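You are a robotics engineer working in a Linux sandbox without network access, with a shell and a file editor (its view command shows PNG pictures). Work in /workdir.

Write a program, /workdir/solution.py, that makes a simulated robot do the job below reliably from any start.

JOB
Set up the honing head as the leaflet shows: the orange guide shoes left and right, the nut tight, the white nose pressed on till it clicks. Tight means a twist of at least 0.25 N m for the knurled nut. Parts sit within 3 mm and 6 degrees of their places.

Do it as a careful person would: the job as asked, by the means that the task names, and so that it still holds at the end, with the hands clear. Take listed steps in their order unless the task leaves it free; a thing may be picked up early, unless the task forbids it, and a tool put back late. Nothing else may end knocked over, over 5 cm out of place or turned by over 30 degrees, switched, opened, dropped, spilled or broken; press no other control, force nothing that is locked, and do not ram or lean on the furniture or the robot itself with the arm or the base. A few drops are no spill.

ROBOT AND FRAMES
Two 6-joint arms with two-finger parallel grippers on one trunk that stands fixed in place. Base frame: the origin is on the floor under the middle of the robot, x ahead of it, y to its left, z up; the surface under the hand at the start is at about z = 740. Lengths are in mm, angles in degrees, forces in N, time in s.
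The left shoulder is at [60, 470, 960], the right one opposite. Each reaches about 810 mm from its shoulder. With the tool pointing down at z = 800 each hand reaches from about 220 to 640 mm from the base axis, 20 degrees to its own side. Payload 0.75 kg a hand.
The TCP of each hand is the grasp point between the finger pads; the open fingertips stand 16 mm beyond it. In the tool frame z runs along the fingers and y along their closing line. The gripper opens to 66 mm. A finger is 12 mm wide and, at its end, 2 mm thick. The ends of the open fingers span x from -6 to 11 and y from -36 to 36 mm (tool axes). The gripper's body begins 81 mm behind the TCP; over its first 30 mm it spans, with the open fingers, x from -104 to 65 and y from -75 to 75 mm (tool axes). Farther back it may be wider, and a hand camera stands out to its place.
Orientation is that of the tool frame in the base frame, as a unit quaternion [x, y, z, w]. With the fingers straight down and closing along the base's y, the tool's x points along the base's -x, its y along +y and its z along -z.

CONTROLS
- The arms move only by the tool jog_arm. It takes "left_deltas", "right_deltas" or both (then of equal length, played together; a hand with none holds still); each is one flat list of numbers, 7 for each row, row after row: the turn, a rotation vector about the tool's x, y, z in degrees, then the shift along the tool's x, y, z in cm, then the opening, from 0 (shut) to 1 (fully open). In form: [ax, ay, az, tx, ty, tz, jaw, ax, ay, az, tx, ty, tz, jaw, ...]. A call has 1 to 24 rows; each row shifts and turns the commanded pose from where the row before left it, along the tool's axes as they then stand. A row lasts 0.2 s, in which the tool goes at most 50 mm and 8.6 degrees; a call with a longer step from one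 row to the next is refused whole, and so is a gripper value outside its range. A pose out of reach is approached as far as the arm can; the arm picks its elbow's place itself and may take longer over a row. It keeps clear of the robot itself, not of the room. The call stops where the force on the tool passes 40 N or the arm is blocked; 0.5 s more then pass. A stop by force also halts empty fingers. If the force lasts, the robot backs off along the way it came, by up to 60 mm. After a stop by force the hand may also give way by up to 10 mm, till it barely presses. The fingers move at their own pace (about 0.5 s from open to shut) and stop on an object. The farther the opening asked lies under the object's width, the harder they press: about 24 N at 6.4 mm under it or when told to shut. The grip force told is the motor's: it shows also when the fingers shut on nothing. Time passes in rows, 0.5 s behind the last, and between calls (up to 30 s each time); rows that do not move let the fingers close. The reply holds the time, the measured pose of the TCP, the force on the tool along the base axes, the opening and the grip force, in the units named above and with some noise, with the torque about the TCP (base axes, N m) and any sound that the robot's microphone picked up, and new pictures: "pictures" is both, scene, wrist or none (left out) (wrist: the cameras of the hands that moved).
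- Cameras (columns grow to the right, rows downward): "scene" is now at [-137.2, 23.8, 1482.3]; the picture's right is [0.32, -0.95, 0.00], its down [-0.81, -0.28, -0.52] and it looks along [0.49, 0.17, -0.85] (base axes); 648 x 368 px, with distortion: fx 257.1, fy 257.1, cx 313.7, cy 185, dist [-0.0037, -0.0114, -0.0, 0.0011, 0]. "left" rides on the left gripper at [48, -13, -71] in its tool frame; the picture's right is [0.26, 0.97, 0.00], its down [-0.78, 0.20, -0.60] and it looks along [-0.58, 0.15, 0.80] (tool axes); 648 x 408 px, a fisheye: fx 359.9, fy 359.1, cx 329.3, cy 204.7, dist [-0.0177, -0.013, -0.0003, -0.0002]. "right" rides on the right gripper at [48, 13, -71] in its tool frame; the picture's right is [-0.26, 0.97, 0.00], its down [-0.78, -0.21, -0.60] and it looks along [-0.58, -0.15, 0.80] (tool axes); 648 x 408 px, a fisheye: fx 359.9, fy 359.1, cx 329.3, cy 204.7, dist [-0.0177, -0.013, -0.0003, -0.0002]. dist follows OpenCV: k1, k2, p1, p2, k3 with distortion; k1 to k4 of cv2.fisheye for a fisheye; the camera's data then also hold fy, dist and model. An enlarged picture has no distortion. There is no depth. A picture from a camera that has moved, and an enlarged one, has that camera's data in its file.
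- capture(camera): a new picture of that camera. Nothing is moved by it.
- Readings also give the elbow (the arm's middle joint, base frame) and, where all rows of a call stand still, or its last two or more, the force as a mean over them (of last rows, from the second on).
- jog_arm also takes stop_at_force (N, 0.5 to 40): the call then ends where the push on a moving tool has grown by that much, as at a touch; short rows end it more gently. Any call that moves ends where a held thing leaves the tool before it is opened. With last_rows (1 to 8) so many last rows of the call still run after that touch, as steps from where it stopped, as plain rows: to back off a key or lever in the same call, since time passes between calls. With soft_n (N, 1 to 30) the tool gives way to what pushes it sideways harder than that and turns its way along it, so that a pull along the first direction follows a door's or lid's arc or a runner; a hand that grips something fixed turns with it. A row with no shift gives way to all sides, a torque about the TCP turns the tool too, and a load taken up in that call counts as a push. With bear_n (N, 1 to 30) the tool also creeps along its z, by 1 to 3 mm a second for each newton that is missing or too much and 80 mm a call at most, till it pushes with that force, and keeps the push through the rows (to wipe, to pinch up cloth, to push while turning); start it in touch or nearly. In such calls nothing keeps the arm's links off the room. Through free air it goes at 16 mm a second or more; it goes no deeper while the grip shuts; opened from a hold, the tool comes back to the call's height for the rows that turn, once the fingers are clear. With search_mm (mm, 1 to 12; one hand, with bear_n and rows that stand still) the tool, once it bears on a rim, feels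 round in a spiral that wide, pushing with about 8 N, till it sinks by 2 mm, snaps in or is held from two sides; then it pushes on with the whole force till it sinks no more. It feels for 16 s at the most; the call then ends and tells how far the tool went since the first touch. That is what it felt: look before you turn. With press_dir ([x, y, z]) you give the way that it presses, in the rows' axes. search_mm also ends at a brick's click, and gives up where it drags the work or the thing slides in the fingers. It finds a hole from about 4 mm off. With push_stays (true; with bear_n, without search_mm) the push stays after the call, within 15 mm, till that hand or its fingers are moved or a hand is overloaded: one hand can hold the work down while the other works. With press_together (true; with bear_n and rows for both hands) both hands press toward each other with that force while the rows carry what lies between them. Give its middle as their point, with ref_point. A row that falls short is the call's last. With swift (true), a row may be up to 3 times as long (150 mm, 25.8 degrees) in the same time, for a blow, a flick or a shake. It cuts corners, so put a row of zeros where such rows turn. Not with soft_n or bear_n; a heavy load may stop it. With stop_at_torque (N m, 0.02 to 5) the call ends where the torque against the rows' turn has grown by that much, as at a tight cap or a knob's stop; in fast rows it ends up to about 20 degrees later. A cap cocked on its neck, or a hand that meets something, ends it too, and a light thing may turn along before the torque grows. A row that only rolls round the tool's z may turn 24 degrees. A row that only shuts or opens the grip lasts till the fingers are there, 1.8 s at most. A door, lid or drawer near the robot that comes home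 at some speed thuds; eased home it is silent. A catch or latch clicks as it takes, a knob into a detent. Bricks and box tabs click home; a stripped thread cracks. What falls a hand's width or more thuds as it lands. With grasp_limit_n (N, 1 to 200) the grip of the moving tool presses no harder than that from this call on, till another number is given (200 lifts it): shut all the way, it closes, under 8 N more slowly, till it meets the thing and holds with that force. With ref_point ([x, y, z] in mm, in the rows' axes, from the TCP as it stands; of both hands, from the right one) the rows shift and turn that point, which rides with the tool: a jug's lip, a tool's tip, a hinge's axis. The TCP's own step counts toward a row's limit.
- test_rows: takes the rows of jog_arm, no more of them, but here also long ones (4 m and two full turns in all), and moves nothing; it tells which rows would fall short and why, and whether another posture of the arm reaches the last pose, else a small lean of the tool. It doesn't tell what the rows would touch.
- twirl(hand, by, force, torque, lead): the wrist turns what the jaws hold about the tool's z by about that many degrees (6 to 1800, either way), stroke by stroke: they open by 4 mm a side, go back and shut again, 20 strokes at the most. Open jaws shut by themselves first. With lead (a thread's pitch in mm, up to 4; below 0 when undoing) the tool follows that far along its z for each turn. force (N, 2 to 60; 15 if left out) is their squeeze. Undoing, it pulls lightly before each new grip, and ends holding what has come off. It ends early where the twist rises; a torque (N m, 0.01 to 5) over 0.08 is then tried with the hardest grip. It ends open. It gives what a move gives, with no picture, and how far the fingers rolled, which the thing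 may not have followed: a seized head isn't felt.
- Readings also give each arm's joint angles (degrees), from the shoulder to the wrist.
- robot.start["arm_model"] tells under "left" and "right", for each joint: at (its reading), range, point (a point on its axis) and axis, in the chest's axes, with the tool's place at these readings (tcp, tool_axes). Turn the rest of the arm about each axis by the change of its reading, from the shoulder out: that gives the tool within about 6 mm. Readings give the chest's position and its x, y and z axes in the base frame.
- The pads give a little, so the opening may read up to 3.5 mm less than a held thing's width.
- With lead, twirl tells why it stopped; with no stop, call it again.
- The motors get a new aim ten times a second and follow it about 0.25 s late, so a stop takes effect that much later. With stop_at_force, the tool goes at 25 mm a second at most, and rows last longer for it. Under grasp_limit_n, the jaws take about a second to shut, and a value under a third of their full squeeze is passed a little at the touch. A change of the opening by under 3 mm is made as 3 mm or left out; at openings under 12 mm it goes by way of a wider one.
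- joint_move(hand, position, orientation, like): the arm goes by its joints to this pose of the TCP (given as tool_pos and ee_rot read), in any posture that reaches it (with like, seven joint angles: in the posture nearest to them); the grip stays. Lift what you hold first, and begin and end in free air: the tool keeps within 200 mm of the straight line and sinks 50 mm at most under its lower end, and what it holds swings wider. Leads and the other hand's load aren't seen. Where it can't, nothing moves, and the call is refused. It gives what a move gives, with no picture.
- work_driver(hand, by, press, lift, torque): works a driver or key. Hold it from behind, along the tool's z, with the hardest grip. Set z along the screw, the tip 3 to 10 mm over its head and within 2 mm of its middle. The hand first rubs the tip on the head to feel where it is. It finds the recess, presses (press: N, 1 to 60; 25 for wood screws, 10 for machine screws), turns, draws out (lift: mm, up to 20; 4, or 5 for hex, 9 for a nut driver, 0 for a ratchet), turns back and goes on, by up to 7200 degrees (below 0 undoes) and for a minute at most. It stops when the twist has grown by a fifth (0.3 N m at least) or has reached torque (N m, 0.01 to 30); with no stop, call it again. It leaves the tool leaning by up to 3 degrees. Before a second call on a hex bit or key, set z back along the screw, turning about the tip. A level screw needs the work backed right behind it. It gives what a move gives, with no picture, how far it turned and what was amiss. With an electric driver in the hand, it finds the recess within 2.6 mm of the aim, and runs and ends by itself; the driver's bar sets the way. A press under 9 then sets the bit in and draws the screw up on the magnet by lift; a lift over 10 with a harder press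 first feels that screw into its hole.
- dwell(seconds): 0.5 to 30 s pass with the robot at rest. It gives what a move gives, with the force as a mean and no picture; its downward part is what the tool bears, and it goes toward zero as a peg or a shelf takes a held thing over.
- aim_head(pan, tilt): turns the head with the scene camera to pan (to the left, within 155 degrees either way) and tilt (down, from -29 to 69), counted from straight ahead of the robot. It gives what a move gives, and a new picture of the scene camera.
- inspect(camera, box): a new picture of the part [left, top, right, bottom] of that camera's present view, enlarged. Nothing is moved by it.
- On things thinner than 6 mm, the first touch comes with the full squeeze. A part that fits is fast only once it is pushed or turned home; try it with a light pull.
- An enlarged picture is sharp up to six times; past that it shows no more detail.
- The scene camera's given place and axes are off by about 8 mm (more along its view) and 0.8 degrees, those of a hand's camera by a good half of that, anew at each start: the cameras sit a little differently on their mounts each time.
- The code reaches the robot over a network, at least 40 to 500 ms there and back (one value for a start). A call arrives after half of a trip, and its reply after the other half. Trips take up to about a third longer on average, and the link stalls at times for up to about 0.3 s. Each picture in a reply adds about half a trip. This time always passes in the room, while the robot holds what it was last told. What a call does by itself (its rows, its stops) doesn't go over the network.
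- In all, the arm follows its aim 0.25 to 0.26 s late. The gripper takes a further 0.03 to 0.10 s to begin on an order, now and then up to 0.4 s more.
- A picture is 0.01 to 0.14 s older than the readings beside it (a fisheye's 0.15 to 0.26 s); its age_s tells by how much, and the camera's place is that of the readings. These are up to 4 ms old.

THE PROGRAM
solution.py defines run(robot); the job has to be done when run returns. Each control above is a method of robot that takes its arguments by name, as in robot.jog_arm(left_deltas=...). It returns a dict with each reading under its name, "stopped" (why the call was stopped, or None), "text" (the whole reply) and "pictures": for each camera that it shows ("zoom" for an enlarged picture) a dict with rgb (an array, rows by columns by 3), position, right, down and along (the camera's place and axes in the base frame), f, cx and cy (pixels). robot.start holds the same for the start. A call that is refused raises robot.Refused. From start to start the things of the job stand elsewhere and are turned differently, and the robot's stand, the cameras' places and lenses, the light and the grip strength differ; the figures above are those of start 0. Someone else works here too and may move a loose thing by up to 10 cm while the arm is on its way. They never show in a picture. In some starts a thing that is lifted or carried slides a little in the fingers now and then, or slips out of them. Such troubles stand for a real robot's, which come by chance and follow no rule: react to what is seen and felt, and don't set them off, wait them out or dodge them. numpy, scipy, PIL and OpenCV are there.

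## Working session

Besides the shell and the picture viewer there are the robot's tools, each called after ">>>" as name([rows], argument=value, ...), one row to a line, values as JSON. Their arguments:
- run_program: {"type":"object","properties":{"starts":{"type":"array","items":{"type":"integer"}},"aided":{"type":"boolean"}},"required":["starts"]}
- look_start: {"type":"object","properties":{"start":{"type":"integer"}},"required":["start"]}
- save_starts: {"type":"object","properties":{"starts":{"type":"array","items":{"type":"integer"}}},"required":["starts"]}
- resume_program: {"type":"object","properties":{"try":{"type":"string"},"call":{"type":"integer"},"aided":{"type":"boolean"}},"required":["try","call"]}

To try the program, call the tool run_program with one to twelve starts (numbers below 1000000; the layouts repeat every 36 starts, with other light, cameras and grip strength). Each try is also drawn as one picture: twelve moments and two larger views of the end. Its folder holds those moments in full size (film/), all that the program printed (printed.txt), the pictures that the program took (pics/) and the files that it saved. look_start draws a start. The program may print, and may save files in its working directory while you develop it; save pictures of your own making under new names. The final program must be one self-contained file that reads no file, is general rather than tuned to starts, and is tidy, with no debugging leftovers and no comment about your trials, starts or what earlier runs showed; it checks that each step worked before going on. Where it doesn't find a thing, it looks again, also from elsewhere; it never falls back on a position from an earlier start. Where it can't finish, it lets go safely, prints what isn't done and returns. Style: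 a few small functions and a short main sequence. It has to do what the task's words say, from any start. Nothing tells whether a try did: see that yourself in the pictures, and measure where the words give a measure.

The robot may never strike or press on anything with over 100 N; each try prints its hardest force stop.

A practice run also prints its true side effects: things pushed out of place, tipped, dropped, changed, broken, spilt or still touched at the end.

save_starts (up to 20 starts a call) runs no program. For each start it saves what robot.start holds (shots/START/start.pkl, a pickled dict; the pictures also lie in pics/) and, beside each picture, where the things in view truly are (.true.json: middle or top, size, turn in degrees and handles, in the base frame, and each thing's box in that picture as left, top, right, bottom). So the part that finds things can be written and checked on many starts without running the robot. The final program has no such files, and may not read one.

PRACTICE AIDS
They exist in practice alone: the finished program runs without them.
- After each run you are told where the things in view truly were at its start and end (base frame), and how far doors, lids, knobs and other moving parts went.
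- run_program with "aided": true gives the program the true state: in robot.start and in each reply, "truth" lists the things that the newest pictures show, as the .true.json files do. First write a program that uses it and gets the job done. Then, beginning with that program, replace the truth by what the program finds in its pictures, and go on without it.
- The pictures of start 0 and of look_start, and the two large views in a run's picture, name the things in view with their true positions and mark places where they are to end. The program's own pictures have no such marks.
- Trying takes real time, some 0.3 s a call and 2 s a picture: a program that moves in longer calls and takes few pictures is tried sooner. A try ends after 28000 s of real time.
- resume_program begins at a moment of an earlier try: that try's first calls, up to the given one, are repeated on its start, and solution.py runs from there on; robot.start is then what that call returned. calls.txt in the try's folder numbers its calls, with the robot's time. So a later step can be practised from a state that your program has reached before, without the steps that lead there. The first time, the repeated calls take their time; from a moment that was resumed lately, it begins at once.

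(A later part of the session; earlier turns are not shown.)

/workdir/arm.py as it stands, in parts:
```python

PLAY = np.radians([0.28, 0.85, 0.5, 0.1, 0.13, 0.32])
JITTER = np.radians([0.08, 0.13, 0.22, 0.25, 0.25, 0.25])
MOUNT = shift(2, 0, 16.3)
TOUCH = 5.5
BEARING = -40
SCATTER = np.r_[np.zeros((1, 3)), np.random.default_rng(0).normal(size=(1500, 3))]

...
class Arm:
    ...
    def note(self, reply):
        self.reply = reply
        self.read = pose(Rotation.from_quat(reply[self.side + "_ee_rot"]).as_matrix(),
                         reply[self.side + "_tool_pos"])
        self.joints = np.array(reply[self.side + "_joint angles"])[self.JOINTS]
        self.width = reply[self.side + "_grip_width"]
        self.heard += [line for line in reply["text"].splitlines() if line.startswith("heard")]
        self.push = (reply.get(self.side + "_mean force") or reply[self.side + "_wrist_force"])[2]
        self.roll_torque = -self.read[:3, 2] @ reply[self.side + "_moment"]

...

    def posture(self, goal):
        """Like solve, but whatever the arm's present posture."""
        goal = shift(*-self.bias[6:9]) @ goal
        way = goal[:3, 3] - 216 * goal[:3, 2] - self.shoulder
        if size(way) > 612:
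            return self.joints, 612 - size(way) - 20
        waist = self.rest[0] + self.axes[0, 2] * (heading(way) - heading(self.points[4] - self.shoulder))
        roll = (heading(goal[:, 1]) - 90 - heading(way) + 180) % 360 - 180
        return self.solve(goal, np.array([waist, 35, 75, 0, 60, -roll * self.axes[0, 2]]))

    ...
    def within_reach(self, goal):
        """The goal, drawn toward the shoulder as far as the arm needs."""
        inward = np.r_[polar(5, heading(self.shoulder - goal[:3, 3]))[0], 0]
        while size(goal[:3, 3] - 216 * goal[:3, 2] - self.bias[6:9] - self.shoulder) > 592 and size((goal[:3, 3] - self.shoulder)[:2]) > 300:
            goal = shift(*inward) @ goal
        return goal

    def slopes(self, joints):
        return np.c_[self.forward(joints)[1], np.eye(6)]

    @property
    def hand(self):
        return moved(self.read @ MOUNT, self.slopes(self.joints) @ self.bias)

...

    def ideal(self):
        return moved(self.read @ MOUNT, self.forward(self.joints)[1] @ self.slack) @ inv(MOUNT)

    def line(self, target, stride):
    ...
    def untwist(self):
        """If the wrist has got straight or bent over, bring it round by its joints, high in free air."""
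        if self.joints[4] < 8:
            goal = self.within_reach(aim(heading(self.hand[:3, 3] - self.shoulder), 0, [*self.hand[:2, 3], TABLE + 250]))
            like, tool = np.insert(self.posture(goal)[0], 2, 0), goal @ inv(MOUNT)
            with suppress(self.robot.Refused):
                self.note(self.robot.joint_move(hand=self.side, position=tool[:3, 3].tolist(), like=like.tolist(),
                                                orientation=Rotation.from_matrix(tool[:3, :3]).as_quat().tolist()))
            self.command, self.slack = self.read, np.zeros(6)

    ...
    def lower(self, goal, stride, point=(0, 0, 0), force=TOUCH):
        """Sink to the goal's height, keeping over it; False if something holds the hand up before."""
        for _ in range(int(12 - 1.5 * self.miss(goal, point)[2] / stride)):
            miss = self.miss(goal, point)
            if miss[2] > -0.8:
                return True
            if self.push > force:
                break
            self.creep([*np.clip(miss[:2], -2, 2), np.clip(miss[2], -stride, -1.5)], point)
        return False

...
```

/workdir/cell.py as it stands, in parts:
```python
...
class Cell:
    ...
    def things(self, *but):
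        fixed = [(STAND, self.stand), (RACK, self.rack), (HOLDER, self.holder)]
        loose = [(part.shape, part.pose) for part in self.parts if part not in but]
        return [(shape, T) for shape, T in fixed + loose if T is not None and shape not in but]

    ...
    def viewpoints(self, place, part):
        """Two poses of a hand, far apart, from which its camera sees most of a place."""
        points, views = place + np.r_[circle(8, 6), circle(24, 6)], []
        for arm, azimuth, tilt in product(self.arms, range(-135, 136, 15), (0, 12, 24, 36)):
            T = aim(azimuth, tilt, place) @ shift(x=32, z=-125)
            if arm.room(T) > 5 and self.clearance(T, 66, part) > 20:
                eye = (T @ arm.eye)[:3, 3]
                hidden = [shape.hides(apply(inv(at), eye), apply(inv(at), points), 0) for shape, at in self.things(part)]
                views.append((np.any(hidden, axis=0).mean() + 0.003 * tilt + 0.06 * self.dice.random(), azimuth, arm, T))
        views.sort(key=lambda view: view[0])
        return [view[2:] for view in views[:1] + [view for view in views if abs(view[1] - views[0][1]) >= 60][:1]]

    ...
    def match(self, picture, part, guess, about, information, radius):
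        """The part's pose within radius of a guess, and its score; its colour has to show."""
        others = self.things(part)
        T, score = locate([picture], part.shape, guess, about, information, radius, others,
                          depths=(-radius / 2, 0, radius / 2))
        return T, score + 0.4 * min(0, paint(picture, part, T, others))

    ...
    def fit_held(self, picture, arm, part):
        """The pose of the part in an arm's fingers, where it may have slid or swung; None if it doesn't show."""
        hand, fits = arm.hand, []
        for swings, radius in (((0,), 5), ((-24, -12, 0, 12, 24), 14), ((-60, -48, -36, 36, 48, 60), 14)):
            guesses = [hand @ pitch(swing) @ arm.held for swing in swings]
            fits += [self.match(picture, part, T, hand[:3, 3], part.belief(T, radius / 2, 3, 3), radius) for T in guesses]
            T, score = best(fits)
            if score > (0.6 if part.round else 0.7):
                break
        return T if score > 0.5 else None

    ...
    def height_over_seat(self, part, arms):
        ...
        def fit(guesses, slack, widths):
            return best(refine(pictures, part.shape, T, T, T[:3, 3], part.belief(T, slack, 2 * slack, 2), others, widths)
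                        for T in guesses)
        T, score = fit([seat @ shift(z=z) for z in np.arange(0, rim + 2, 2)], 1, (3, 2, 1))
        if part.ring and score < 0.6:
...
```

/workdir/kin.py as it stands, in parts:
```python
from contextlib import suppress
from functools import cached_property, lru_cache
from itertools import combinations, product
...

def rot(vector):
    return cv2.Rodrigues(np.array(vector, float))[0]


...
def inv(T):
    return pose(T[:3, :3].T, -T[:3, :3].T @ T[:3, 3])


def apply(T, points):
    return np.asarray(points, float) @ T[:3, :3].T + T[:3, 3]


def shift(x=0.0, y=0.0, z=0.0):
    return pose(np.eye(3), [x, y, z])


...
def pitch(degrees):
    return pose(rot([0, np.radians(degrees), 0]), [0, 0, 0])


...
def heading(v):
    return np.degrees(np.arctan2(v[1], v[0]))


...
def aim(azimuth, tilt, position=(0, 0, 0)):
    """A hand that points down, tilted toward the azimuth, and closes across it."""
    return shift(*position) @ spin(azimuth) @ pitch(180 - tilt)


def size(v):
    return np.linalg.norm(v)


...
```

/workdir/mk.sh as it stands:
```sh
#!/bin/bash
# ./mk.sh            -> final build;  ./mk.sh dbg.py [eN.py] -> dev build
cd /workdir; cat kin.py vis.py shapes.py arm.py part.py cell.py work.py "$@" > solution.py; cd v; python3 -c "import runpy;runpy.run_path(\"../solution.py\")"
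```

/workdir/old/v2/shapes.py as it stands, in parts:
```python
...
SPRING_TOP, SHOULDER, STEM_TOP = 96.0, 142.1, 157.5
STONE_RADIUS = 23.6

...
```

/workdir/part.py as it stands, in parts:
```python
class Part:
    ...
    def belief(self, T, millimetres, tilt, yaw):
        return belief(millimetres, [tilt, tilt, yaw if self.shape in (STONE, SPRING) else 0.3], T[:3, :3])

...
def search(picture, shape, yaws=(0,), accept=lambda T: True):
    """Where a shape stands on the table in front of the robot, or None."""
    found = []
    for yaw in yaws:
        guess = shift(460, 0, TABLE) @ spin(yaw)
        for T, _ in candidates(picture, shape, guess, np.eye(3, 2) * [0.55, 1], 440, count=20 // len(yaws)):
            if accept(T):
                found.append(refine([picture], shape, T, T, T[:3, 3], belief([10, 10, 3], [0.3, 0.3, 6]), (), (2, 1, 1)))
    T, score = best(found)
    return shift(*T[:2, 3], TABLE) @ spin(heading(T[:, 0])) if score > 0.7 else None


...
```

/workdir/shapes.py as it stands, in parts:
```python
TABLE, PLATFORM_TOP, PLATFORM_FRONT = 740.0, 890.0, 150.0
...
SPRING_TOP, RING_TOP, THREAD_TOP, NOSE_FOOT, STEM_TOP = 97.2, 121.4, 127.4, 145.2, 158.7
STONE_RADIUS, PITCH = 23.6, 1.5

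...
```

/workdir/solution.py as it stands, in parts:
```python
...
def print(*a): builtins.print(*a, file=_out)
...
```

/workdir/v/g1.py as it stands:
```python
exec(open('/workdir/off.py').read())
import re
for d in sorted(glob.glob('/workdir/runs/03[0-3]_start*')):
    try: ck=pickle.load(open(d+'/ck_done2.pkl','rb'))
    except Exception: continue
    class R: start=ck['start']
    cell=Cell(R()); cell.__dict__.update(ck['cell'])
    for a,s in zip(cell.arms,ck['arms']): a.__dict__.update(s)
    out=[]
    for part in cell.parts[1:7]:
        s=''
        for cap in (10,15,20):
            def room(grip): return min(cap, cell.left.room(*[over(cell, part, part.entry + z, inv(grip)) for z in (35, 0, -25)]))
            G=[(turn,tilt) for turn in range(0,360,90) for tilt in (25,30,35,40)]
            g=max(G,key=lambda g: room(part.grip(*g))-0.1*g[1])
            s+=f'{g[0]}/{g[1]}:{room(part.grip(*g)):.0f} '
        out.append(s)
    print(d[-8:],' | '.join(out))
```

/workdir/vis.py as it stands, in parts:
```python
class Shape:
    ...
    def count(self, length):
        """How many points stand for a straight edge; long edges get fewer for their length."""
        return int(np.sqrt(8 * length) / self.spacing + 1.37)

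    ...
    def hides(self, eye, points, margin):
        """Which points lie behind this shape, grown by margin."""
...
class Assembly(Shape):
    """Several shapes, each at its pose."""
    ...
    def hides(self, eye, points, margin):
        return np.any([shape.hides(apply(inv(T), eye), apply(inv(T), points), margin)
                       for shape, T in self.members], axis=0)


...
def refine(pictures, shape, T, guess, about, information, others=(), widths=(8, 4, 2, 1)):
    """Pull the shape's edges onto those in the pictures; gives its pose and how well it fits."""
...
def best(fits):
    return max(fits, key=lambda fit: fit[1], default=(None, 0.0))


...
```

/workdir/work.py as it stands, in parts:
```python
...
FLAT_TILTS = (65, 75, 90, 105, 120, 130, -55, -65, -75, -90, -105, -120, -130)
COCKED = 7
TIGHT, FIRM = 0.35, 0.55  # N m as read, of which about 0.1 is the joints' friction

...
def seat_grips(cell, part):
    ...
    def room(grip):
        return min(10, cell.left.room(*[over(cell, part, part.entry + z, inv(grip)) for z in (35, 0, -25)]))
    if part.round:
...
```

```bash
cd /workdir && mkdir -p old/r33 && cp kin.py vis.py shapes.py arm.py part.py cell.py work.py old/r33/ && python3 - <<'E'
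import re
def sub(f,a,b):
    s=open(f).read(); assert s.count(a)==1,(f,a,s.count(a)); open(f,'w').write(s.replace(a,b))
sub('arm.py','''        for _ in range(int(12 - 1.5 * self.miss(goal, point)[2] / stride)):
            miss = self.miss(goal, point)
            if miss[2] > -0.8:
                return True
            if self.push > force:
                break
''','''        heights = [np.inf] * 3
        for _ in range(int(12 - 1.5 * self.miss(goal, point)[2] / stride)):
            miss = self.miss(goal, point)
            if miss[2] > -0.8:
                return True
            heights.append(-miss[2])
            if self.push > force or self.strain > JAMMED and heights[-4] - heights[-1] < 0.6:
                break
''')
sub('arm.py','TOUCH = 5.5\n','TOUCH, JAMMED = 5.5, 22\n')
sub('arm.py','''        self.push = (reply.get(self.side + "_mean force") or reply[self.side + "_wrist_force"])[2]
''','''        force = reply.get(self.side + "_mean force") or reply[self.side + "_wrist_force"]
        self.push, self.strain = force[2], size(force)
''')
sub('work.py','return min(10, cell.left.room(','return min(15, cell.left.room(')
E
./mk.sh; awk 'length>120{print FILENAME": "FNR": "length}' kin.py vis.py shapes.py arm.py part.py cell.py work.py; python3 -m pyflakes solution.py 2>&1 | head; python3 - <<'E'
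import ast,re
s=open('/workdir/solution.py').read()
t=ast.parse(s)
names=set()
for n in ast.walk(t):
    if isinstance(n,(ast.FunctionDef,ast.ClassDef)): names.add(n.name)
    if isinstance(n,ast.Name) and isinstance(n.ctx,ast.Store): names.add(n.id)
    if isinstance(n,ast.Attribute) and isinstance(n.ctx,ast.Store): names.add(n.attr)
    if isinstance(n,ast.alias): names.add(n.asname or n.name)
for k in sorted(names):
    if len(re.findall(r'\b'+k+r'\b',s))<2: print('once',k)
E
```

```text
arm.py: 108: 141
arm.py: 176: 121
part.py: 122: 121
cell.py: 87: 121
cell.py: 88: 121
cell.py: 161: 122
cell.py: 212: 121
python3.13: No module named pyflakes
once PITCH
once run
```

```bash
cd /workdir && python3 - <<'E'
def sub(f,a,b):
    s=open(f).read(); assert s.count(a)==1,(f,a,s.count(a)); open(f,'w').write(s.replace(a,b))
def head(f,t):
    s=open(f).read(); assert s.startswith('\n\n'); open(f,'w').write('\n\n# '+t+'\n\n'+s[2:])
sub('kin.py','from contextlib import suppress\n','''"""Sets up the honing head in the leaflet's order.

Things are found by fitting the edges of their shapes to the pictures. The left hand puts each part in while the
right hand's camera watches; the right hand also brings over the parts that the left can't reach. Each step is
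checked, and a part that has slipped or been moved is looked for and taken anew.

Poses are 4 x 4 matrices in the base frame; lengths are in mm and angles in degrees.
"""
from contextlib import suppress
''')
sub('kin.py','def rot(vector):','# Geometry\n\ndef rot(vector):')
head('vis.py','Fitting shapes to pictures')
head('shapes.py','The shapes of the things; heights on the stand count from the table')
head('arm.py','Moving an arm')
head('part.py','The loose parts, and finding them')
head('cell.py','Both arms and their surroundings')
head('work.py','The job')
sub('shapes.py','STONE_RADIUS, PITCH = 23.6, 1.5','STONE_RADIUS = 23.6')
sub('arm.py','''PLAY = np.radians([0.28, 0.85, 0.5, 0.1, 0.13, 0.32])
JITTER = np.radians([0.08, 0.13, 0.22, 0.25, 0.25, 0.25])
MOUNT = shift(2, 0, 16.3)
TOUCH, JAMMED = 5.5, 22
BEARING = -40
''','''PLAY = np.radians([0.28, 0.85, 0.5, 0.1, 0.13, 0.32])  # how far friction holds each joint behind its command
JITTER = np.radians([0.08, 0.13, 0.22, 0.25, 0.25, 0.25])  # a joint that turns by less may not have moved at all
MOUNT = shift(2, 0, 16.3)  # from the TCP to the middle of the fingertips
TOUCH, JAMMED = 5.5, 22  # N as read: from below, and from any side
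BEARING = -40  # the way in which the left hand faces the stand
''')
sub('arm.py','''        while size(goal[:3, 3] - 216 * goal[:3, 2] - self.bias[6:9] - self.shoulder) > 592 and size((goal[:3, 3] - self.shoulder)[:2]) > 300:
''','''        while size(self.stretch(goal)) > 592 and size((goal[:3, 3] - self.shoulder)[:2]) > 300:
''')
sub('arm.py','''    def posture(self, goal):
        """Like solve, but whatever the arm's present posture."""
        goal = shift(*-self.bias[6:9]) @ goal
        way = goal[:3, 3] - 216 * goal[:3, 2] - self.shoulder
''','''    def stretch(self, goal):
        """The way from the shoulder to the wrist when the hand is at goal."""
        return goal[:3, 3] - self.bias[6:9] - 216 * goal[:3, 2] - self.shoulder

    def posture(self, goal):
        """Like solve, but whatever the arm's present posture."""
        way, goal = self.stretch(goal), shift(*-self.bias[6:9]) @ goal
''')
sub('arm.py','''            goal = self.within_reach(aim(heading(self.hand[:3, 3] - self.shoulder), 0, [*self.hand[:2, 3], TABLE + 250]))
''','''            place = np.r_[self.hand[:2, 3], TABLE + 250]
            goal = self.within_reach(aim(heading(place - self.shoulder), 0, place))
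''')
sub('arm.py','''    def slopes(self, joints):
''','''    def slopes(self, joints):
        """How the hand's true pose depends on the bias: an offset of each joint, then a shift and a turn."""
''')
sub('arm.py','''    def ideal(self):
''','''    def ideal(self):
        """The command that leaves the arm at rest where it is."""
''')
sub('part.py','''    found = []
    for yaw in yaws:''','''    found, information = [], belief([10, 10, 3], [0.3, 0.3, 6])
    for yaw in yaws:''')
sub('part.py','''T[:3, 3], belief([10, 10, 3], [0.3, 0.3, 6]), (), (2, 1, 1)))''','''T[:3, 3], information, (), (2, 1, 1)))''')
sub('cell.py','''                hidden = [shape.hides(apply(inv(at), eye), apply(inv(at), points), 0) for shape, at in self.things(part)]
                views.append((np.any(hidden, axis=0).mean() + 0.003 * tilt + 0.06 * self.dice.random(), azimuth, arm, T))
''','''                hidden = Assembly(self.things(part)).hides(eye, points, 0).mean()
                views.append((hidden + 0.003 * tilt + 0.06 * self.dice.random(), azimuth, arm, T))
''')
sub('cell.py','''            guesses = [hand @ pitch(swing) @ arm.held for swing in swings]
            fits += [self.match(picture, part, T, hand[:3, 3], part.belief(T, radius / 2, 3, 3), radius) for T in guesses]
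''','''            fits += [self.match(picture, part, T, hand[:3, 3], part.belief(T, radius / 2, 3, 3), radius)
                     for T in (hand @ pitch(swing) @ arm.held for swing in swings)]
''')
sub('cell.py','''            return best(refine(pictures, part.shape, T, T, T[:3, 3], part.belief(T, slack, 2 * slack, 2), others, widths)
                        for T in guesses)
''','''            priors = [(T, part.belief(T, slack, 2 * slack, 2)) for T in guesses]
            return best(refine(pictures, part.shape, T, T, T[:3, 3], prior, others, widths) for T, prior in priors)
''')
sub('work.py','COCKED = 7\n','COCKED = 7  # a part that leans by more has caught on a rim\n')
E
./mk.sh; awk 'length>120{print FILENAME": "FNR": "length}' solution.py; grep -n "^# " solution.py; sed -n 1,25p solution.py; python3 v/g1.py | head -3
```

```text
19:# Geometry
105:# Fitting shapes to pictures
434:# The shapes of the things; heights on the stand count from the table
552:# Moving an arm
870:# The loose parts, and finding them
1072:# Both arms and their surroundings
1296:# The job
"""Sets up the honing head in the leaflet's order.

Things are found by fitting the edges of their shapes to the pictures. The left hand puts each part in while the
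right hand's camera watches; the right hand also brings over the parts that the left can't reach. Each step is
checked, and a part that has slipped or been moved is looked for and taken anew.

Poses are 4 x 4 matrices in the base frame; lengths are in mm and angles in degrees.
"""
from contextlib import suppress
from functools import cached_property, lru_cache
from itertools import combinations, product

import cv2
import numpy as np
from scipy.spatial import ConvexHull
from scipy.spatial.transform import Rotation


# Geometry

def rot(vector):
    return cv2.Rodrigues(np.array(vector, float))[0]


def rotvec(R):
_start14 90/25:10 90/25:15 90/30:20  | 270/35:10 270/40:15 270/40:18  | 90/25:10 90/30:15 90/30:20  | 180/30:10 180/30:15 180/35:20  | 0/25:10 0/25:15 0/25:20  | 270/25:10 270/25:15 270/25:20 
_start15 90/25:10 90/25:15 90/30:20  | 270/40:10 270/40:15 270/40:17  | 90/30:10 90/30:15 90/30:20  | 180/30:10 180/35:15 180/35:20  | 0/25:10 0/25:15 0/25:20  | 270/25:10 270/25:15 270/25:20 
_start16 90/25:10 90/25:15 90/30:20  | 270/40:10 270/40:15 270/40:17  | 90/30:10 90/30:15 90/30:20  | 180/30:10 180/35:15 180/35:20  | 0/25:10 0/25:15 0/25:20  | 270/25:10 270/25:15 270/25:20 
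```

```bash
cd /workdir && ./mk.sh dbg.py && df -h /workdir | tail -1
```

```text
/dev/vda        252G  8.0G   74G  10% /
```

>>> run_program(starts=[54,55,72,73,74,75,76,77,78,79,80,81])

```text
start 54: the program ran to its end; ended at 2105 s after 1323 calls; force stops 0; side effects: none; picture: runs/034_start54/film.png
truly, at the start (base frame, mm): lower keeper ring middle [420.0, 71.0, 745.0], turned -57.0 degrees; honing stone middle [580.0, -88.0, 774.0], turned -180.0 degrees; honing stone middle [580.0, -132.0, 774.0], turned -180.0 degrees; honing stone middle [580.0, -177.0, 774.0], turned -180.0 degrees; honing stone middle [580.0, -223.0, 774.0], turned -180.0 degrees; guide shoe middle [580.0, -268.0, 774.0], turned -180.0 degrees; guide shoe middle [580.0, -312.0, 774.0], turned -180.0 degrees; return spring middle [620.0, 262.0, 767.0], turned -90.0 degrees; feed cone middle [620.0, 218.0, 775.0], turned -90.0 degrees; upper keeper ring middle [522.0, 212.0, 745.0], turned -117.0 degrees; knurled nut middle [415.0, -76.0, 746.0], turned -70.0 degrees; pilot nose middle [369.0, -152.0, 753.0], turned -116.0 degrees
truly, at the end (base frame, mm): lower keeper ring middle [550.0, 50.0, 785.0], turned -78.0 degrees; honing stone middle [571.0, 38.0, 820.0], turned -30.0 degrees; honing stone middle [529.0, 38.0, 820.0], turned -150.0 degrees; honing stone middle [530.0, 62.0, 820.0], turned 154.0 degrees; guide shoe middle [550.0, 74.0, 820.0], turned 88.0 degrees; guide shoe middle [550.0, 26.0, 820.0], turned -90.0 degrees; return spring middle [549.0, 50.0, 813.0], turned -95.0 degrees; feed cone middle [550.0, 50.0, 867.0], turned -81.0 degrees; upper keeper ring middle [550.0, 50.0, 856.0], turned -78.0 degrees; knurled nut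 middle [550.0, 50.0, 867.0], turned -159.0 degrees; pilot nose middle [550.0, 50.0, 897.0], turned -61.0 degrees
At the nose: the nose isn't where it was.
The honing head is set up.
 calls 1323

start 55: the program ran to its end; ended at 2572 s after 1405 calls; force stops 0; side effects: none; picture: runs/034_start55/film.png
truly, at the start (base frame, mm): lower keeper ring middle [532.0, 164.0, 745.0], turned -70.0 degrees; honing stone middle [580.0, -88.0, 774.0], turned -180.0 degrees; honing stone middle [580.0, -132.0, 774.0], turned -180.0 degrees; honing stone middle [580.0, -177.0, 774.0], turned -180.0 degrees; honing stone middle [580.0, -223.0, 774.0], turned -180.0 degrees; guide shoe middle [580.0, -268.0, 774.0], turned -180.0 degrees; guide shoe middle [580.0, -312.0, 774.0], turned -180.0 degrees; return spring middle [620.0, 262.0, 767.0], turned -90.0 degrees; feed cone middle [620.0, 218.0, 775.0], turned -90.0 degrees; upper keeper ring middle [535.0, 337.0, 745.0], turned -121.0 degrees; knurled nut middle [369.0, 25.0, 746.0], turned -104.0 degrees; pilot nose middle [335.0, -60.0, 753.0], turned -62.0 degrees
truly, at the end (base frame, mm): lower keeper ring middle [550.0, 50.0, 785.0], turned -44.0 degrees; honing stone middle [530.0, 62.0, 820.0], turned 149.0 degrees; honing stone middle [530.0, 38.0, 820.0], turned -149.0 degrees; honing stone middle [570.0, 38.0, 820.0], turned -31.0 degrees; guide shoe middle [550.0, 26.0, 820.0], turned -90.0 degrees; guide shoe middle [550.0, 73.0, 820.0], turned 88.0 degrees; return spring middle [550.0, 50.0, 813.0], turned -98.0 degrees; feed cone middle [550.0, 50.0, 867.0], turned -84.0 degrees; upper keeper ring middle [551.0, 50.0, 856.0], turned -97.0 degrees; knurled nut middle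 [550.0, 50.0, 867.0], turned -145.0 degrees; pilot nose middle [550.0, 50.0, 897.0], turned -10.0 degrees
At the black ring: the black ring isn't home.
The honing head is set up.
 calls 1405

start 72: the program ran to its end; ended at 1951 s after 1380 calls; force stops 0; side effects: none; picture: runs/034_start72/film.png
truly, at the start (base frame, mm): lower keeper ring middle [451.0, 143.0, 745.0], turned -109.0 degrees; honing stone middle [580.0, -88.0, 774.0], turned -180.0 degrees; honing stone middle [580.0, -132.0, 774.0], turned -180.0 degrees; honing stone middle [580.0, -177.0, 774.0], turned -180.0 degrees; honing stone middle [580.0, -223.0, 774.0], turned -180.0 degrees; guide shoe middle [580.0, -268.0, 774.0], turned -180.0 degrees; guide shoe middle [580.0, -312.0, 774.0], turned -180.0 degrees; return spring middle [620.0, 262.0, 767.0], turned -90.0 degrees; feed cone middle [620.0, 218.0, 775.0], turned -90.0 degrees; upper keeper ring middle [488.0, 294.0, 745.0], turned -80.0 degrees; knurled nut middle [513.0, -113.0, 746.0], turned -67.0 degrees; pilot nose middle [461.0, -196.0, 753.0], turned -75.0 degrees
truly, at the end (base frame, mm): lower keeper ring middle [550.0, 50.0, 785.0], turned -77.0 degrees; honing stone middle [529.0, 38.0, 820.0], turned -150.0 degrees; honing stone middle [530.0, 61.0, 820.0], turned 149.0 degrees; honing stone middle [571.0, 38.0, 820.0], turned -28.0 degrees; guide shoe middle [550.0, 26.0, 820.0], turned -90.0 degrees; guide shoe middle [550.0, 73.0, 820.0], turned 90.0 degrees; return spring middle [550.0, 51.0, 813.0], turned -94.0 degrees; feed cone middle [550.0, 50.0, 867.0], turned -85.0 degrees; upper keeper ring middle [550.0, 50.0, 856.0], turned 14.0 degrees; knurled nut middle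 [550.0, 50.0, 867.0], turned -92.0 degrees; pilot nose middle [550.0, 50.0, 897.0], turned -160.0 degrees
The honing head is set up.
 calls 1380

start 73: the program ran to its end; ended at 1967 s after 1299 calls; force stops 0; side effects: none; picture: runs/034_start73/film.png
truly, at the start (base frame, mm): lower keeper ring middle [558.0, 193.0, 745.0], turned -90.0 degrees; honing stone middle [580.0, -88.0, 774.0], turned -180.0 degrees; honing stone middle [580.0, -132.0, 774.0], turned -180.0 degrees; honing stone middle [580.0, -177.0, 774.0], turned -180.0 degrees; honing stone middle [580.0, -223.0, 774.0], turned -180.0 degrees; guide shoe middle [580.0, -268.0, 774.0], turned -180.0 degrees; guide shoe middle [580.0, -312.0, 774.0], turned -180.0 degrees; return spring middle [620.0, 262.0, 767.0], turned -90.0 degrees; feed cone middle [620.0, 218.0, 775.0], turned -90.0 degrees; upper keeper ring middle [545.0, 289.0, 745.0], turned -79.0 degrees; knurled nut middle [503.0, -121.0, 746.0], turned -69.0 degrees; pilot nose middle [369.0, -89.0, 753.0], turned -73.0 degrees
truly, at the end (base frame, mm): lower keeper ring middle [550.0, 50.0, 785.0], turned -137.0 degrees; honing stone middle [570.0, 38.0, 820.0], turned -33.0 degrees; honing stone middle [529.0, 38.0, 820.0], turned -150.0 degrees; honing stone middle [529.0, 62.0, 820.0], turned 150.0 degrees; guide shoe middle [550.0, 73.0, 820.0], turned 90.0 degrees; guide shoe middle [550.0, 26.0, 820.0], turned -90.0 degrees; return spring middle [549.0, 50.0, 813.0], turned -113.0 degrees; feed cone middle [550.0, 50.0, 867.0], turned -84.0 degrees; upper keeper ring middle [551.0, 50.0, 856.0], turned 3.0 degrees; knurled nut middle [550.0, 50.0, 867.0], turned -94.0 degrees; pilot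 nose middle [550.0, 50.0, 897.0], turned -45.0 degrees
The honing head is set up.
 calls 1299

start 74: the program ran to its end; ended at 2226 s after 1386 calls; force stops 0; side effects: none; picture: runs/034_start74/film.png
truly, at the start (base frame, mm): lower keeper ring middle [373.0, 177.0, 745.0], turned -71.0 degrees; honing stone middle [580.0, -88.0, 774.0], turned 180.0 degrees; honing stone middle [580.0, -133.0, 774.0], turned 180.0 degrees; honing stone middle [580.0, -178.0, 774.0], turned 180.0 degrees; honing stone middle [580.0, -223.0, 774.0], turned 180.0 degrees; guide shoe middle [580.0, -268.0, 774.0], turned 180.0 degrees; guide shoe middle [580.0, -313.0, 774.0], turned 180.0 degrees; return spring middle [620.0, 262.0, 767.0], turned -90.0 degrees; feed cone middle [620.0, 218.0, 775.0], turned -90.0 degrees; upper keeper ring middle [541.0, 215.0, 745.0], turned -127.0 degrees; knurled nut middle [508.0, -82.0, 746.0], turned -56.0 degrees; pilot nose middle [537.0, -212.0, 753.0], turned -99.0 degrees
truly, at the end (base frame, mm): lower keeper ring middle [550.0, 50.0, 785.0], turned -121.0 degrees; honing stone middle [570.0, 38.0, 820.0], turned -30.0 degrees; honing stone middle [529.0, 62.0, 820.0], turned 150.0 degrees; honing stone middle [529.0, 38.0, 820.0], turned -150.0 degrees; guide shoe middle [550.0, 26.0, 820.0], turned -88.0 degrees; guide shoe middle [550.0, 73.0, 820.0], turned 89.0 degrees; return spring middle [550.0, 50.0, 813.0], turned -79.0 degrees; feed cone middle [550.0, 50.0, 867.0], turned -78.0 degrees; upper keeper ring middle [550.0, 50.0, 856.0], turned -81.0 degrees; knurled nut middle [550.0, 50.0, 867.0], turned -166.0 degrees; pilot nose middle [550.0, 50.0, 897.0], turned -110.0 degrees
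At the black ring: the black ring isn't where it was.
At the black ring: stopped in row 7 (left hand): the held thing left the tool; the commanded pose is now the measured one.
The honing head is set up.
 calls 1386

start 75: the program ran to its end; ended at 1830 s after 1224 calls; force stops 0; side effects: none; picture: runs/034_start75/film.png
truly, at the start (base frame, mm): lower keeper ring middle [546.0, 192.0, 745.0], turned -122.0 degrees; honing stone middle [580.0, -88.0, 774.0], turned -180.0 degrees; honing stone middle [580.0, -132.0, 774.0], turned -180.0 degrees; honing stone middle [580.0, -177.0, 774.0], turned -180.0 degrees; honing stone middle [580.0, -223.0, 774.0], turned -180.0 degrees; guide shoe middle [580.0, -268.0, 774.0], turned -180.0 degrees; guide shoe middle [580.0, -312.0, 774.0], turned -180.0 degrees; return spring middle [620.0, 262.0, 767.0], turned -90.0 degrees; feed cone middle [620.0, 218.0, 775.0], turned -90.0 degrees; upper keeper ring middle [423.0, 218.0, 745.0], turned -77.0 degrees; knurled nut middle [418.0, 13.0, 746.0], turned -89.0 degrees; pilot nose middle [420.0, -183.0, 753.0], turned -93.0 degrees
truly, at the end (base frame, mm): lower keeper ring middle [550.0, 50.0, 785.0], turned -102.0 degrees; honing stone middle [530.0, 39.0, 820.0], turned -149.0 degrees; honing stone middle [570.0, 38.0, 820.0], turned -31.0 degrees; honing stone middle [530.0, 61.0, 820.0], turned 151.0 degrees; guide shoe middle [550.0, 73.0, 820.0], turned 89.0 degrees; guide shoe middle [550.0, 26.0, 820.0], turned -90.0 degrees; return spring middle [550.0, 51.0, 813.0], turned -87.0 degrees; feed cone middle [550.0, 50.0, 867.0], turned -85.0 degrees; upper keeper ring middle [550.0, 50.0, 856.0], turned -19.0 degrees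; knurled nut middle [550.0, 50.0, 867.0], turned -174.0 degrees; pilot nose middle [550.0, 50.0, 897.0], turned 167.0 degrees
The honing head is set up.
 calls 1224

start 76: the program ran to its end; ended at 2301 s after 1350 calls; force stops 0; side effects: none; picture: runs/034_start76/film.png
truly, at the start (base frame, mm): lower keeper ring middle [429.0, 188.0, 745.0], turned -71.0 degrees; honing stone middle [580.0, -88.0, 774.0], turned -180.0 degrees; honing stone middle [580.0, -132.0, 774.0], turned -180.0 degrees; honing stone middle [580.0, -177.0, 774.0], turned -180.0 degrees; honing stone middle [580.0, -223.0, 774.0], turned -180.0 degrees; guide shoe middle [580.0, -268.0, 774.0], turned -180.0 degrees; guide shoe middle [580.0, -312.0, 774.0], turned -180.0 degrees; return spring middle [620.0, 262.0, 767.0], turned -90.0 degrees; feed cone middle [620.0, 218.0, 775.0], turned -90.0 degrees; upper keeper ring middle [412.0, 305.0, 745.0], turned -89.0 degrees; knurled nut middle [455.0, -132.0, 746.0], turned -94.0 degrees; pilot nose middle [377.0, -153.0, 753.0], turned -126.0 degrees
truly, at the end (base frame, mm): lower keeper ring middle [550.0, 50.0, 785.0], turned -117.0 degrees; honing stone middle [529.0, 38.0, 820.0], turned -150.0 degrees; honing stone middle [529.0, 62.0, 820.0], turned 150.0 degrees; honing stone middle [571.0, 38.0, 820.0], turned -30.0 degrees; guide shoe middle [550.0, 26.0, 820.0], turned -90.0 degrees; guide shoe middle [550.0, 74.0, 820.0], turned 90.0 degrees; return spring middle [550.0, 51.0, 813.0], turned -88.0 degrees; feed cone middle [550.0, 50.0, 867.0], turned -84.0 degrees; upper keeper ring middle [551.0, 50.0, 856.0], turned -55.0 degrees; knurled nut middle [550.0, 50.0, 867.0], turned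 -127.0 degrees; pilot nose middle [550.0, 50.0, 897.0], turned -130.0 degrees
At the black ring: the black ring isn't where it was.
The honing head is set up.
 calls 1350

start 77: the program ran to its end; ended at 2172 s after 1395 calls; force stops 0; side effects: none; picture: runs/034_start77/film.png
truly, at the start (base frame, mm): lower keeper ring middle [363.0, 111.0, 745.0], turned -87.0 degrees; honing stone middle [580.0, -88.0, 774.0], turned -180.0 degrees; honing stone middle [580.0, -132.0, 774.0], turned -180.0 degrees; honing stone middle [580.0, -177.0, 774.0], turned -180.0 degrees; honing stone middle [580.0, -223.0, 774.0], turned -180.0 degrees; guide shoe middle [580.0, -268.0, 774.0], turned -180.0 degrees; guide shoe middle [580.0, -312.0, 774.0], turned -180.0 degrees; return spring middle [620.0, 262.0, 767.0], turned -90.0 degrees; feed cone middle [620.0, 218.0, 775.0], turned -90.0 degrees; upper keeper ring middle [523.0, 334.0, 745.0], turned -93.0 degrees; knurled nut middle [394.0, 22.0, 746.0], turned -96.0 degrees; pilot nose middle [530.0, -252.0, 753.0], turned -60.0 degrees; leaflet middle [746.0, -118.0, 873.0], turned -78.0 degrees
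truly, at the end (base frame, mm): lower keeper ring middle [550.0, 50.0, 785.0], turned -135.0 degrees; honing stone middle [570.0, 38.0, 820.0], turned -30.0 degrees; honing stone middle [530.0, 38.0, 820.0], turned -150.0 degrees; honing stone middle [570.0, 62.0, 820.0], turned 30.0 degrees; honing stone middle [530.0, 61.0, 820.0], turned 151.0 degrees; guide shoe middle [550.0, 26.0, 820.0], turned -90.0 degrees; guide shoe middle [550.0, 74.0, 820.0], turned 90.0 degrees; return spring middle [550.0, 50.0, 813.0], turned -102.0 degrees; feed cone middle [550.0, 50.0, 867.0], turned -86.0 degrees; upper keeper ring middle [549.0, 50.0, 856.0], turned -29.0 degrees; knurled nut middle [550.0, 50.0, 867.0], turned -128.0 degrees; pilot nose middle [550.0, 50.0, 897.0], turned -42.0 degrees
At the black ring: the black ring isn't where it was.
At the black ring: stopped in row 1 (left hand): the held thing left the tool; the commanded pose is now the measured one.
The honing head is set up.
 calls 1395

start 78: the program ran to its end; ended at 1923 s after 1287 calls; force stops 0; side effects: none; picture: runs/034_start78/film.png
truly, at the start (base frame, mm): lower keeper ring middle [420.0, 196.0, 745.0], turned -82.0 degrees; honing stone middle [580.0, -88.0, 774.0], turned 180.0 degrees; honing stone middle [580.0, -133.0, 774.0], turned 180.0 degrees; honing stone middle [580.0, -178.0, 774.0], turned 180.0 degrees; honing stone middle [580.0, -223.0, 774.0], turned 180.0 degrees; guide shoe middle [580.0, -268.0, 774.0], turned 180.0 degrees; guide shoe middle [580.0, -313.0, 774.0], turned 180.0 degrees; return spring middle [620.0, 262.0, 767.0], turned -90.0 degrees; feed cone middle [620.0, 218.0, 775.0], turned -90.0 degrees; upper keeper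 ring middle [453.0, 304.0, 745.0], turned -85.0 degrees; knurled nut middle [394.0, 20.0, 746.0], turned -89.0 degrees; pilot nose middle [370.0, -149.0, 753.0], turned -88.0 degrees
truly, at the end (base frame, mm): lower keeper ring middle [550.0, 50.0, 785.0], turned -33.0 degrees; honing stone middle [530.0, 38.0, 820.0], turned -150.0 degrees; honing stone middle [529.0, 62.0, 820.0], turned 149.0 degrees; honing stone middle [571.0, 38.0, 820.0], turned -30.0 degrees; guide shoe middle [550.0, 73.0, 820.0], turned 90.0 degrees; guide shoe middle [550.0, 26.0, 820.0], turned -90.0 degrees; return spring middle [550.0, 51.0, 813.0], turned -79.0 degrees; feed cone middle [550.0, 50.0, 867.0], turned -81.0 degrees; upper keeper ring middle [551.0, 50.0, 856.0], turned -51.0 degrees; knurled nut middle [550.0, 50.0, 867.0], turned -130.0 degrees; pilot nose middle [550.0, 50.0, 897.0], turned -96.0 degrees
The honing head is set up.
 calls 1287

start 79: the program ran to its end; ended at 2194 s after 1338 calls; force stops 0; side effects: none; picture: runs/034_start79/film.png
truly, at the start (base frame, mm): lower keeper ring middle [413.0, 207.0, 745.0], turned -86.0 degrees; honing stone middle [580.0, -88.0, 774.0], turned -180.0 degrees; honing stone middle [580.0, -132.0, 774.0], turned -180.0 degrees; honing stone middle [580.0, -177.0, 774.0], turned -180.0 degrees; honing stone middle [580.0, -223.0, 774.0], turned -180.0 degrees; guide shoe middle [580.0, -268.0, 774.0], turned -180.0 degrees; guide shoe middle [580.0, -312.0, 774.0], turned -180.0 degrees; return spring middle [620.0, 262.0, 767.0], turned -90.0 degrees; feed cone middle [620.0, 218.0, 775.0], turned -90.0 degrees; upper keeper ring middle [539.0, 161.0, 745.0], turned -74.0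 degrees; knurled nut middle [379.0, -19.0, 746.0], turned -93.0 degrees; pilot nose middle [445.0, -150.0, 753.0], turned -92.0 degrees
truly, at the end (base frame, mm): lower keeper ring middle [550.0, 50.0, 785.0], turned -37.0 degrees; honing stone middle [570.0, 38.0, 820.0], turned -30.0 degrees; honing stone middle [530.0, 38.0, 820.0], turned -150.0 degrees; honing stone middle [530.0, 62.0, 820.0], turned 150.0 degrees; guide shoe middle [550.0, 27.0, 820.0], turned -90.0 degrees; guide shoe middle [550.0, 73.0, 820.0], turned 90.0 degrees; return spring middle [549.0, 51.0, 813.0], turned -79.0 degrees; feed cone middle [550.0, 50.0, 867.0], turned -79.0 degrees; upper keeper ring middle [551.0, 50.0, 856.0], turned -34.0 degrees; knurled nut middle [550.0, 50.0, 867.0], turned -141.0 degrees; pilot nose middle [550.0, 50.0, 897.0], turned -99.0 degrees
At the guide shoe: stopped in row 7 (left hand): the held thing left the tool; the commanded pose is now the measured one.
The honing head is set up.
 calls 1338

start 80: the program ran to its end; ended at 2301 s after 1288 calls; force stops 0; side effects: none; picture: runs/034_start80/film.png
truly, at the start (base frame, mm): lower keeper ring middle [418.0, 120.0, 745.0], turned -102.0 degrees; honing stone middle [580.0, -88.0, 774.0], turned 180.0 degrees; honing stone middle [580.0, -133.0, 774.0], turned 180.0 degrees; honing stone middle [580.0, -178.0, 774.0], turned 180.0 degrees; honing stone middle [580.0, -223.0, 774.0], turned 180.0 degrees; guide shoe middle [580.0, -268.0, 774.0], turned 180.0 degrees; guide shoe middle [580.0, -313.0, 774.0], turned 180.0 degrees; return spring middle [620.0, 262.0, 767.0], turned -90.0 degrees; feed cone middle [620.0, 218.0, 775.0], turned -90.0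 degrees; upper keeper ring middle [492.0, 277.0, 745.0], turned -96.0 degrees; knurled nut middle [386.0, -97.0, 746.0], turned -117.0 degrees; pilot nose middle [536.0, -145.0, 753.0], turned -104.0 degrees
truly, at the end (base frame, mm): lower keeper ring middle [550.0, 50.0, 785.0], turned -131.0 degrees; honing stone middle [530.0, 38.0, 820.0], turned -148.0 degrees; honing stone middle [570.0, 38.0, 820.0], turned -31.0 degrees; honing stone middle [529.0, 62.0, 820.0], turned 150.0 degrees; guide shoe middle [550.0, 26.0, 820.0], turned -90.0 degrees; guide shoe middle [550.0, 74.0, 820.0], turned 90.0 degrees; return spring middle [550.0, 50.0, 813.0], turned -96.0 degrees; feed cone middle [550.0, 50.0, 867.0], turned -82.0 degrees; upper keeper ring middle [550.0, 50.0, 856.0], turned -15.0 degrees; knurled nut middle [550.0, 50.0, 867.0], turned -134.0 degrees; pilot nose middle [550.0, 50.0, 897.0], turned -113.0 degrees
At the black ring: stopped in row 8 (left hand): the held thing left the tool; the commanded pose is now the measured one.
The honing head is set up.
 calls 1288

start 81: the program ran to its end; ended at 1894 s after 1338 calls; force stops 0; side effects: none; picture: runs/034_start81/film.png
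truly, at the start (base frame, mm): lower keeper ring middle [396.0, 163.0, 745.0], turned -123.0 degrees; honing stone middle [580.0, -88.0, 774.0], turned 180.0 degrees; honing stone middle [580.0, -133.0, 774.0], turned 180.0 degrees; honing stone middle [580.0, -178.0, 774.0], turned 180.0 degrees; honing stone middle [580.0, -223.0, 774.0], turned 180.0 degrees; guide shoe middle [580.0, -268.0, 774.0], turned 180.0 degrees; guide shoe middle [580.0, -313.0, 774.0], turned 180.0 degrees; return spring middle [620.0, 262.0, 767.0], turned -90.0 degrees; feed cone middle [620.0, 218.0, 775.0], turned -90.0 degrees; upper keeper ring middle [387.0, 297.0, 745.0], turned -88.0 degrees; knurled nut middle [367.0, -32.0, 746.0], turned -80.0 degrees; pilot nose middle [500.0, -76.0, 753.0], turned -92.0 degrees
truly, at the end (base frame, mm): lower keeper ring middle [550.0, 50.0, 785.0], turned -164.0 degrees; honing stone middle [530.0, 62.0, 820.0], turned 146.0 degrees; honing stone middle [570.0, 38.0, 820.0], turned -28.0 degrees; honing stone middle [529.0, 38.0, 820.0], turned -150.0 degrees; guide shoe middle [550.0, 74.0, 820.0], turned 90.0 degrees; guide shoe middle [550.0, 26.0, 820.0], turned -90.0 degrees; return spring middle [550.0, 50.0, 813.0], turned -95.0 degrees; feed cone middle [550.0, 50.0, 867.0], turned -82.0 degrees; upper keeper ring middle [550.0, 50.0, 856.0], turned -20.0 degrees; knurled nut middle [550.0, 50.0, 867.0], turned -112.0 degrees; pilot nose middle [550.0, 50.0, 897.0], turned -129.0 degrees
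The honing head is set up.
 calls 1338
```

```bash
cd /workdir; for d in runs/034_start*; do echo "$d: wrench $(grep '^<wrench' $d/log.txt | awk '{print $3}' | tr '\n' ' ') | heard $(grep HEARD $d/log.txt | sed 's/.*heard//' | cut -c1-30 | sort | uniq -c | tr -s ' ' | tr '\n' ';') | +30: $(awk '/CHECKPOINT done2/{f=1} /CHECKPOINT done3/{f=0} f&&/<height_over_seat/{printf "%.1f ", $4}' $d/log.txt) | press $(grep '^>press' $d/log.txt | cut -d' ' -f3- | tr '\n' ';')"; done; sed -i 's#03\[0-3\]#034#' v/f1.py; python3 v/f1.py | sed -n '1,6p;27,30p'
```

```text
runs/034_start54: wrench 0.59  | heard  1 : snap; | +30: -0.2  | press nose 20;
runs/034_start55: wrench 0.64  | heard  1 : snap; | +30: -0.3  | press nose 20;
runs/034_start72: wrench 0.40 0.50  | heard  1 : snap; | +30: -0.2  | press nose 20;
runs/034_start73: wrench 0.51 0.61  | heard  1 : snap; | +30: 0.2  | press nose 20;
runs/034_start74: wrench 0.55  | heard  1 : snap; | +30: -0.2  | press nose 20;
runs/034_start75: wrench 0.59  | heard  1 : snap; | +30: -0.2  | press nose 20;
runs/034_start76: wrench 0.66  | heard  1 : snap; | +30: -0.3  | press nose 20;
runs/034_start77: wrench 0.57  | heard  1 : snap; | +30: -0.4  | press nose 20;
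runs/034_start78: wrench 0.56  | heard  1 : snap; | +30: -0.4  | press nose 20;
runs/034_start79: wrench 0.52 0.51  | heard  1 : snap; | +30: -0.1  | press nose 20;
runs/034_start80: wrench 0.60  | heard  1 : snap; | +30: 1.5  | press nose 20;
runs/034_start81: wrench 0.62  | heard  1 : snap; | +30: -0.3  | press nose 20;
966 [11.26077262 17.70281328 25.52546944 30.26844011 32.38826948]
(np.float64(32.38826948140329), 2, 'True', 11, '034_start55', '836', np.float64(879.9))
(np.float64(30.19155511065967), 1, 'False', 7, '034_start77', '576', np.float64(860.2))
(np.float64(28.44591359053177), 0, 'False', 6, '034_start77', '239', np.float64(863.1))
(np.float64(27.566102372297756), 0, 'False', 11, '034_start78', '73', np.float64(794.1))
(np.float64(26.447306101000155), 1, 'True', 12, '034_start79', '83', np.float64(788.4))
stall hist True [632 131  36   9   3   1   1   0   1]
False [ 3 30 41 17 13 14  9  5  7  2  3  3  2  0  3]
```

```bash
cd /workdir && awk '/MOUNT black/{f=1} /CHECKPOINT done0/{f=0} f' runs/034_start55/log.txt | grep -v "^    [lr] #\|^  L" | cut -c1-170
```

```text
MOUNT black ring 17
<scan #23 [[537.0, 159.0], [542.0, 333.0], [373.0, 20.0], [337.0, -66.0]] 1s
>pick #23 black ring left part [537.2 158.6 745. ] lean 0 hand [537.2 158.6 744.5] az -75 t 30 low g30 e20
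  settle l True calls 0 #29 miss [0.4  0.36 0.03] [-0.   0.  -0.1] q [ 24.  46.  82.  40.  40. -77.]
  lower l True calls 3 #32 miss [-0.6   0.67 -0.52] [ 0.1 -0.2 -0.1] push 3.33
  settle l True calls 1 #34 miss [ 0.26 -0.78 -0.41] [-0.2 -0.8 -0.3] q [ 24.  47.  82.  40.  40. -77.]
<pick #37 w 58.5 F 33.0 held [ 0.08 -0.29  4.93] [0.1  0.89 0.31] 2s
>thread #37 black ring
<watch #44 [ 1.98 -0.17 39.09] [0.6  0.54] 1s
  lower l True calls 6 #51 miss [ 0.27  0.9  -0.79] [0.8 0.6 0.1] push 0.05
<watch #53 [ 0.53 -1.63  7.53] [-1.08 -0.26] 1s
  settle l True calls 1 #54 miss [ 1.16 -0.22 -1.07] [0.6 0.2 0.1] q [40. 45. 61.  2. 45.  3.]
  lower l True calls 3 #57 miss [ 0.47 -0.01  0.17] [1.1 0.9 0.1] push 0.95
  settle l True calls 4 #61 miss [ 0.   -0.37 -0.07] [1.  0.7 0.1] q [40. 45. 62.  2. 44.  3.]
  lower l True calls 6 #67 miss [ 0.19 -0.28  0.69] [0.8 0.4 0.2] push -1.65
<watch #69 [-0.4   0.33 -6.19] [5.97 3.58] 1s
<thread #69  5s
  lower l False calls 3 #72 miss [ -0.26   0.1  -57.57] [-4.  -4.5  0.9] push 12.46
<height_over_seat #83 black ring 59.30660791498383 [-0.42  0.25 59.31] lean 8.2 8s
At the black ring: the black ring isn't home.
<height_over_seat #90 black ring 59.316867914799445 [-0.4   0.27 59.32] lean 8.2 8s
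<height_over_seat #93 black ring 59.36918431903973 [-0.39  0.28 59.37] lean 8.1 8s
>pick #93 black ring left part [554.5  43.6 845.8] lean 8 hand [554.4  43.7 845.3] az -27 t 22 low g30 e10
  settle l True calls 0 #102 miss [ 0.07 -0.29 -1.56] [-0.1 -0.2  0.2] q [42. 53. 44. -5. 63. 15.]
  lower l True calls 6 #108 miss [-0.55  0.09 -0.59] [0. 0. 0.] push 1.16
  settle l True calls 0 #109 miss [-0.46  0.32 -0.22] [ 0.  -0.1  0. ] q [42. 53. 45. -5. 62. 16.]
<pick #112 w 58.8 F 33.2 held [0.18 0.41 4.61] [-0.23  0.04 -0.05] 2s
>thread #112 black ring
<watch #118 [-1.41  0.72 36.87] [0.05 0.28] 1s
  lower l True calls 7 #126 miss [-0.84  0.25 -0.48] [0.4 0.7 0.1] push 1.85
<watch #128 [ 1.4  -1.07  6.99] [ 0.24 -0.91] 1s
  settle l True calls 1 #129 miss [ 0.22 -0.76  0.05] [ 0.1  0.3 -0.1] q [40. 45. 61.  1. 46.  2.]
  lower l True calls 2 #131 miss [-0.49 -0.23  0.24] [ 0.2  0.5 -0.1] push 0.39
  settle l True calls 3 #134 miss [ 0.07 -0.18  0.27] [-0.   0.3 -0.1] q [40. 45. 61.  1. 45.  2.]
  lower l True calls 3 #137 miss [ 0.58 -0.43  1.67] [ 0.   0.4 -0.1] push 0.93
<watch #139 [ 0.11 -0.31 -7.2 ] [-0.24  1.44] 1s
<thread #139  4s
  lower l False calls 13 #152 miss [-0.22  0.19 -0.98] [-1.6 -1.8 -0.4] push 7.8
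<height_over_seat #160 black ring -0.94445888288692 [-0.49  0.1  -0.94] lean 0.6 3s
```

```bash
cd /workdir && ./mk.sh && mkdir -p old/r34 && cp kin.py vis.py shapes.py arm.py part.py cell.py work.py solution.py old/r34/ && wc -l solution.py && grep -n "open(\|print(\|pickle\|imwrite\|import " solution.py; md5sum solution.py
```

```text
1663 solution.py
9:from contextlib import suppress
10:from functools import cached_property, lru_cache
11:from itertools import combinations, product
13:import cv2
14:import numpy as np
15:from scipy.spatial import ConvexHull
16:from scipy.spatial.transform import Rotation
1646:            print(f"At the {part.name}: {trouble}.")
1658:        print(f"Giving up: {trouble}.")
1660:    print("Not fitted: " + ", ".join(missing) if missing else "The honing head is set up.")
a9c65a6f6168f6781040fd9a044a57f0  solution.py
```

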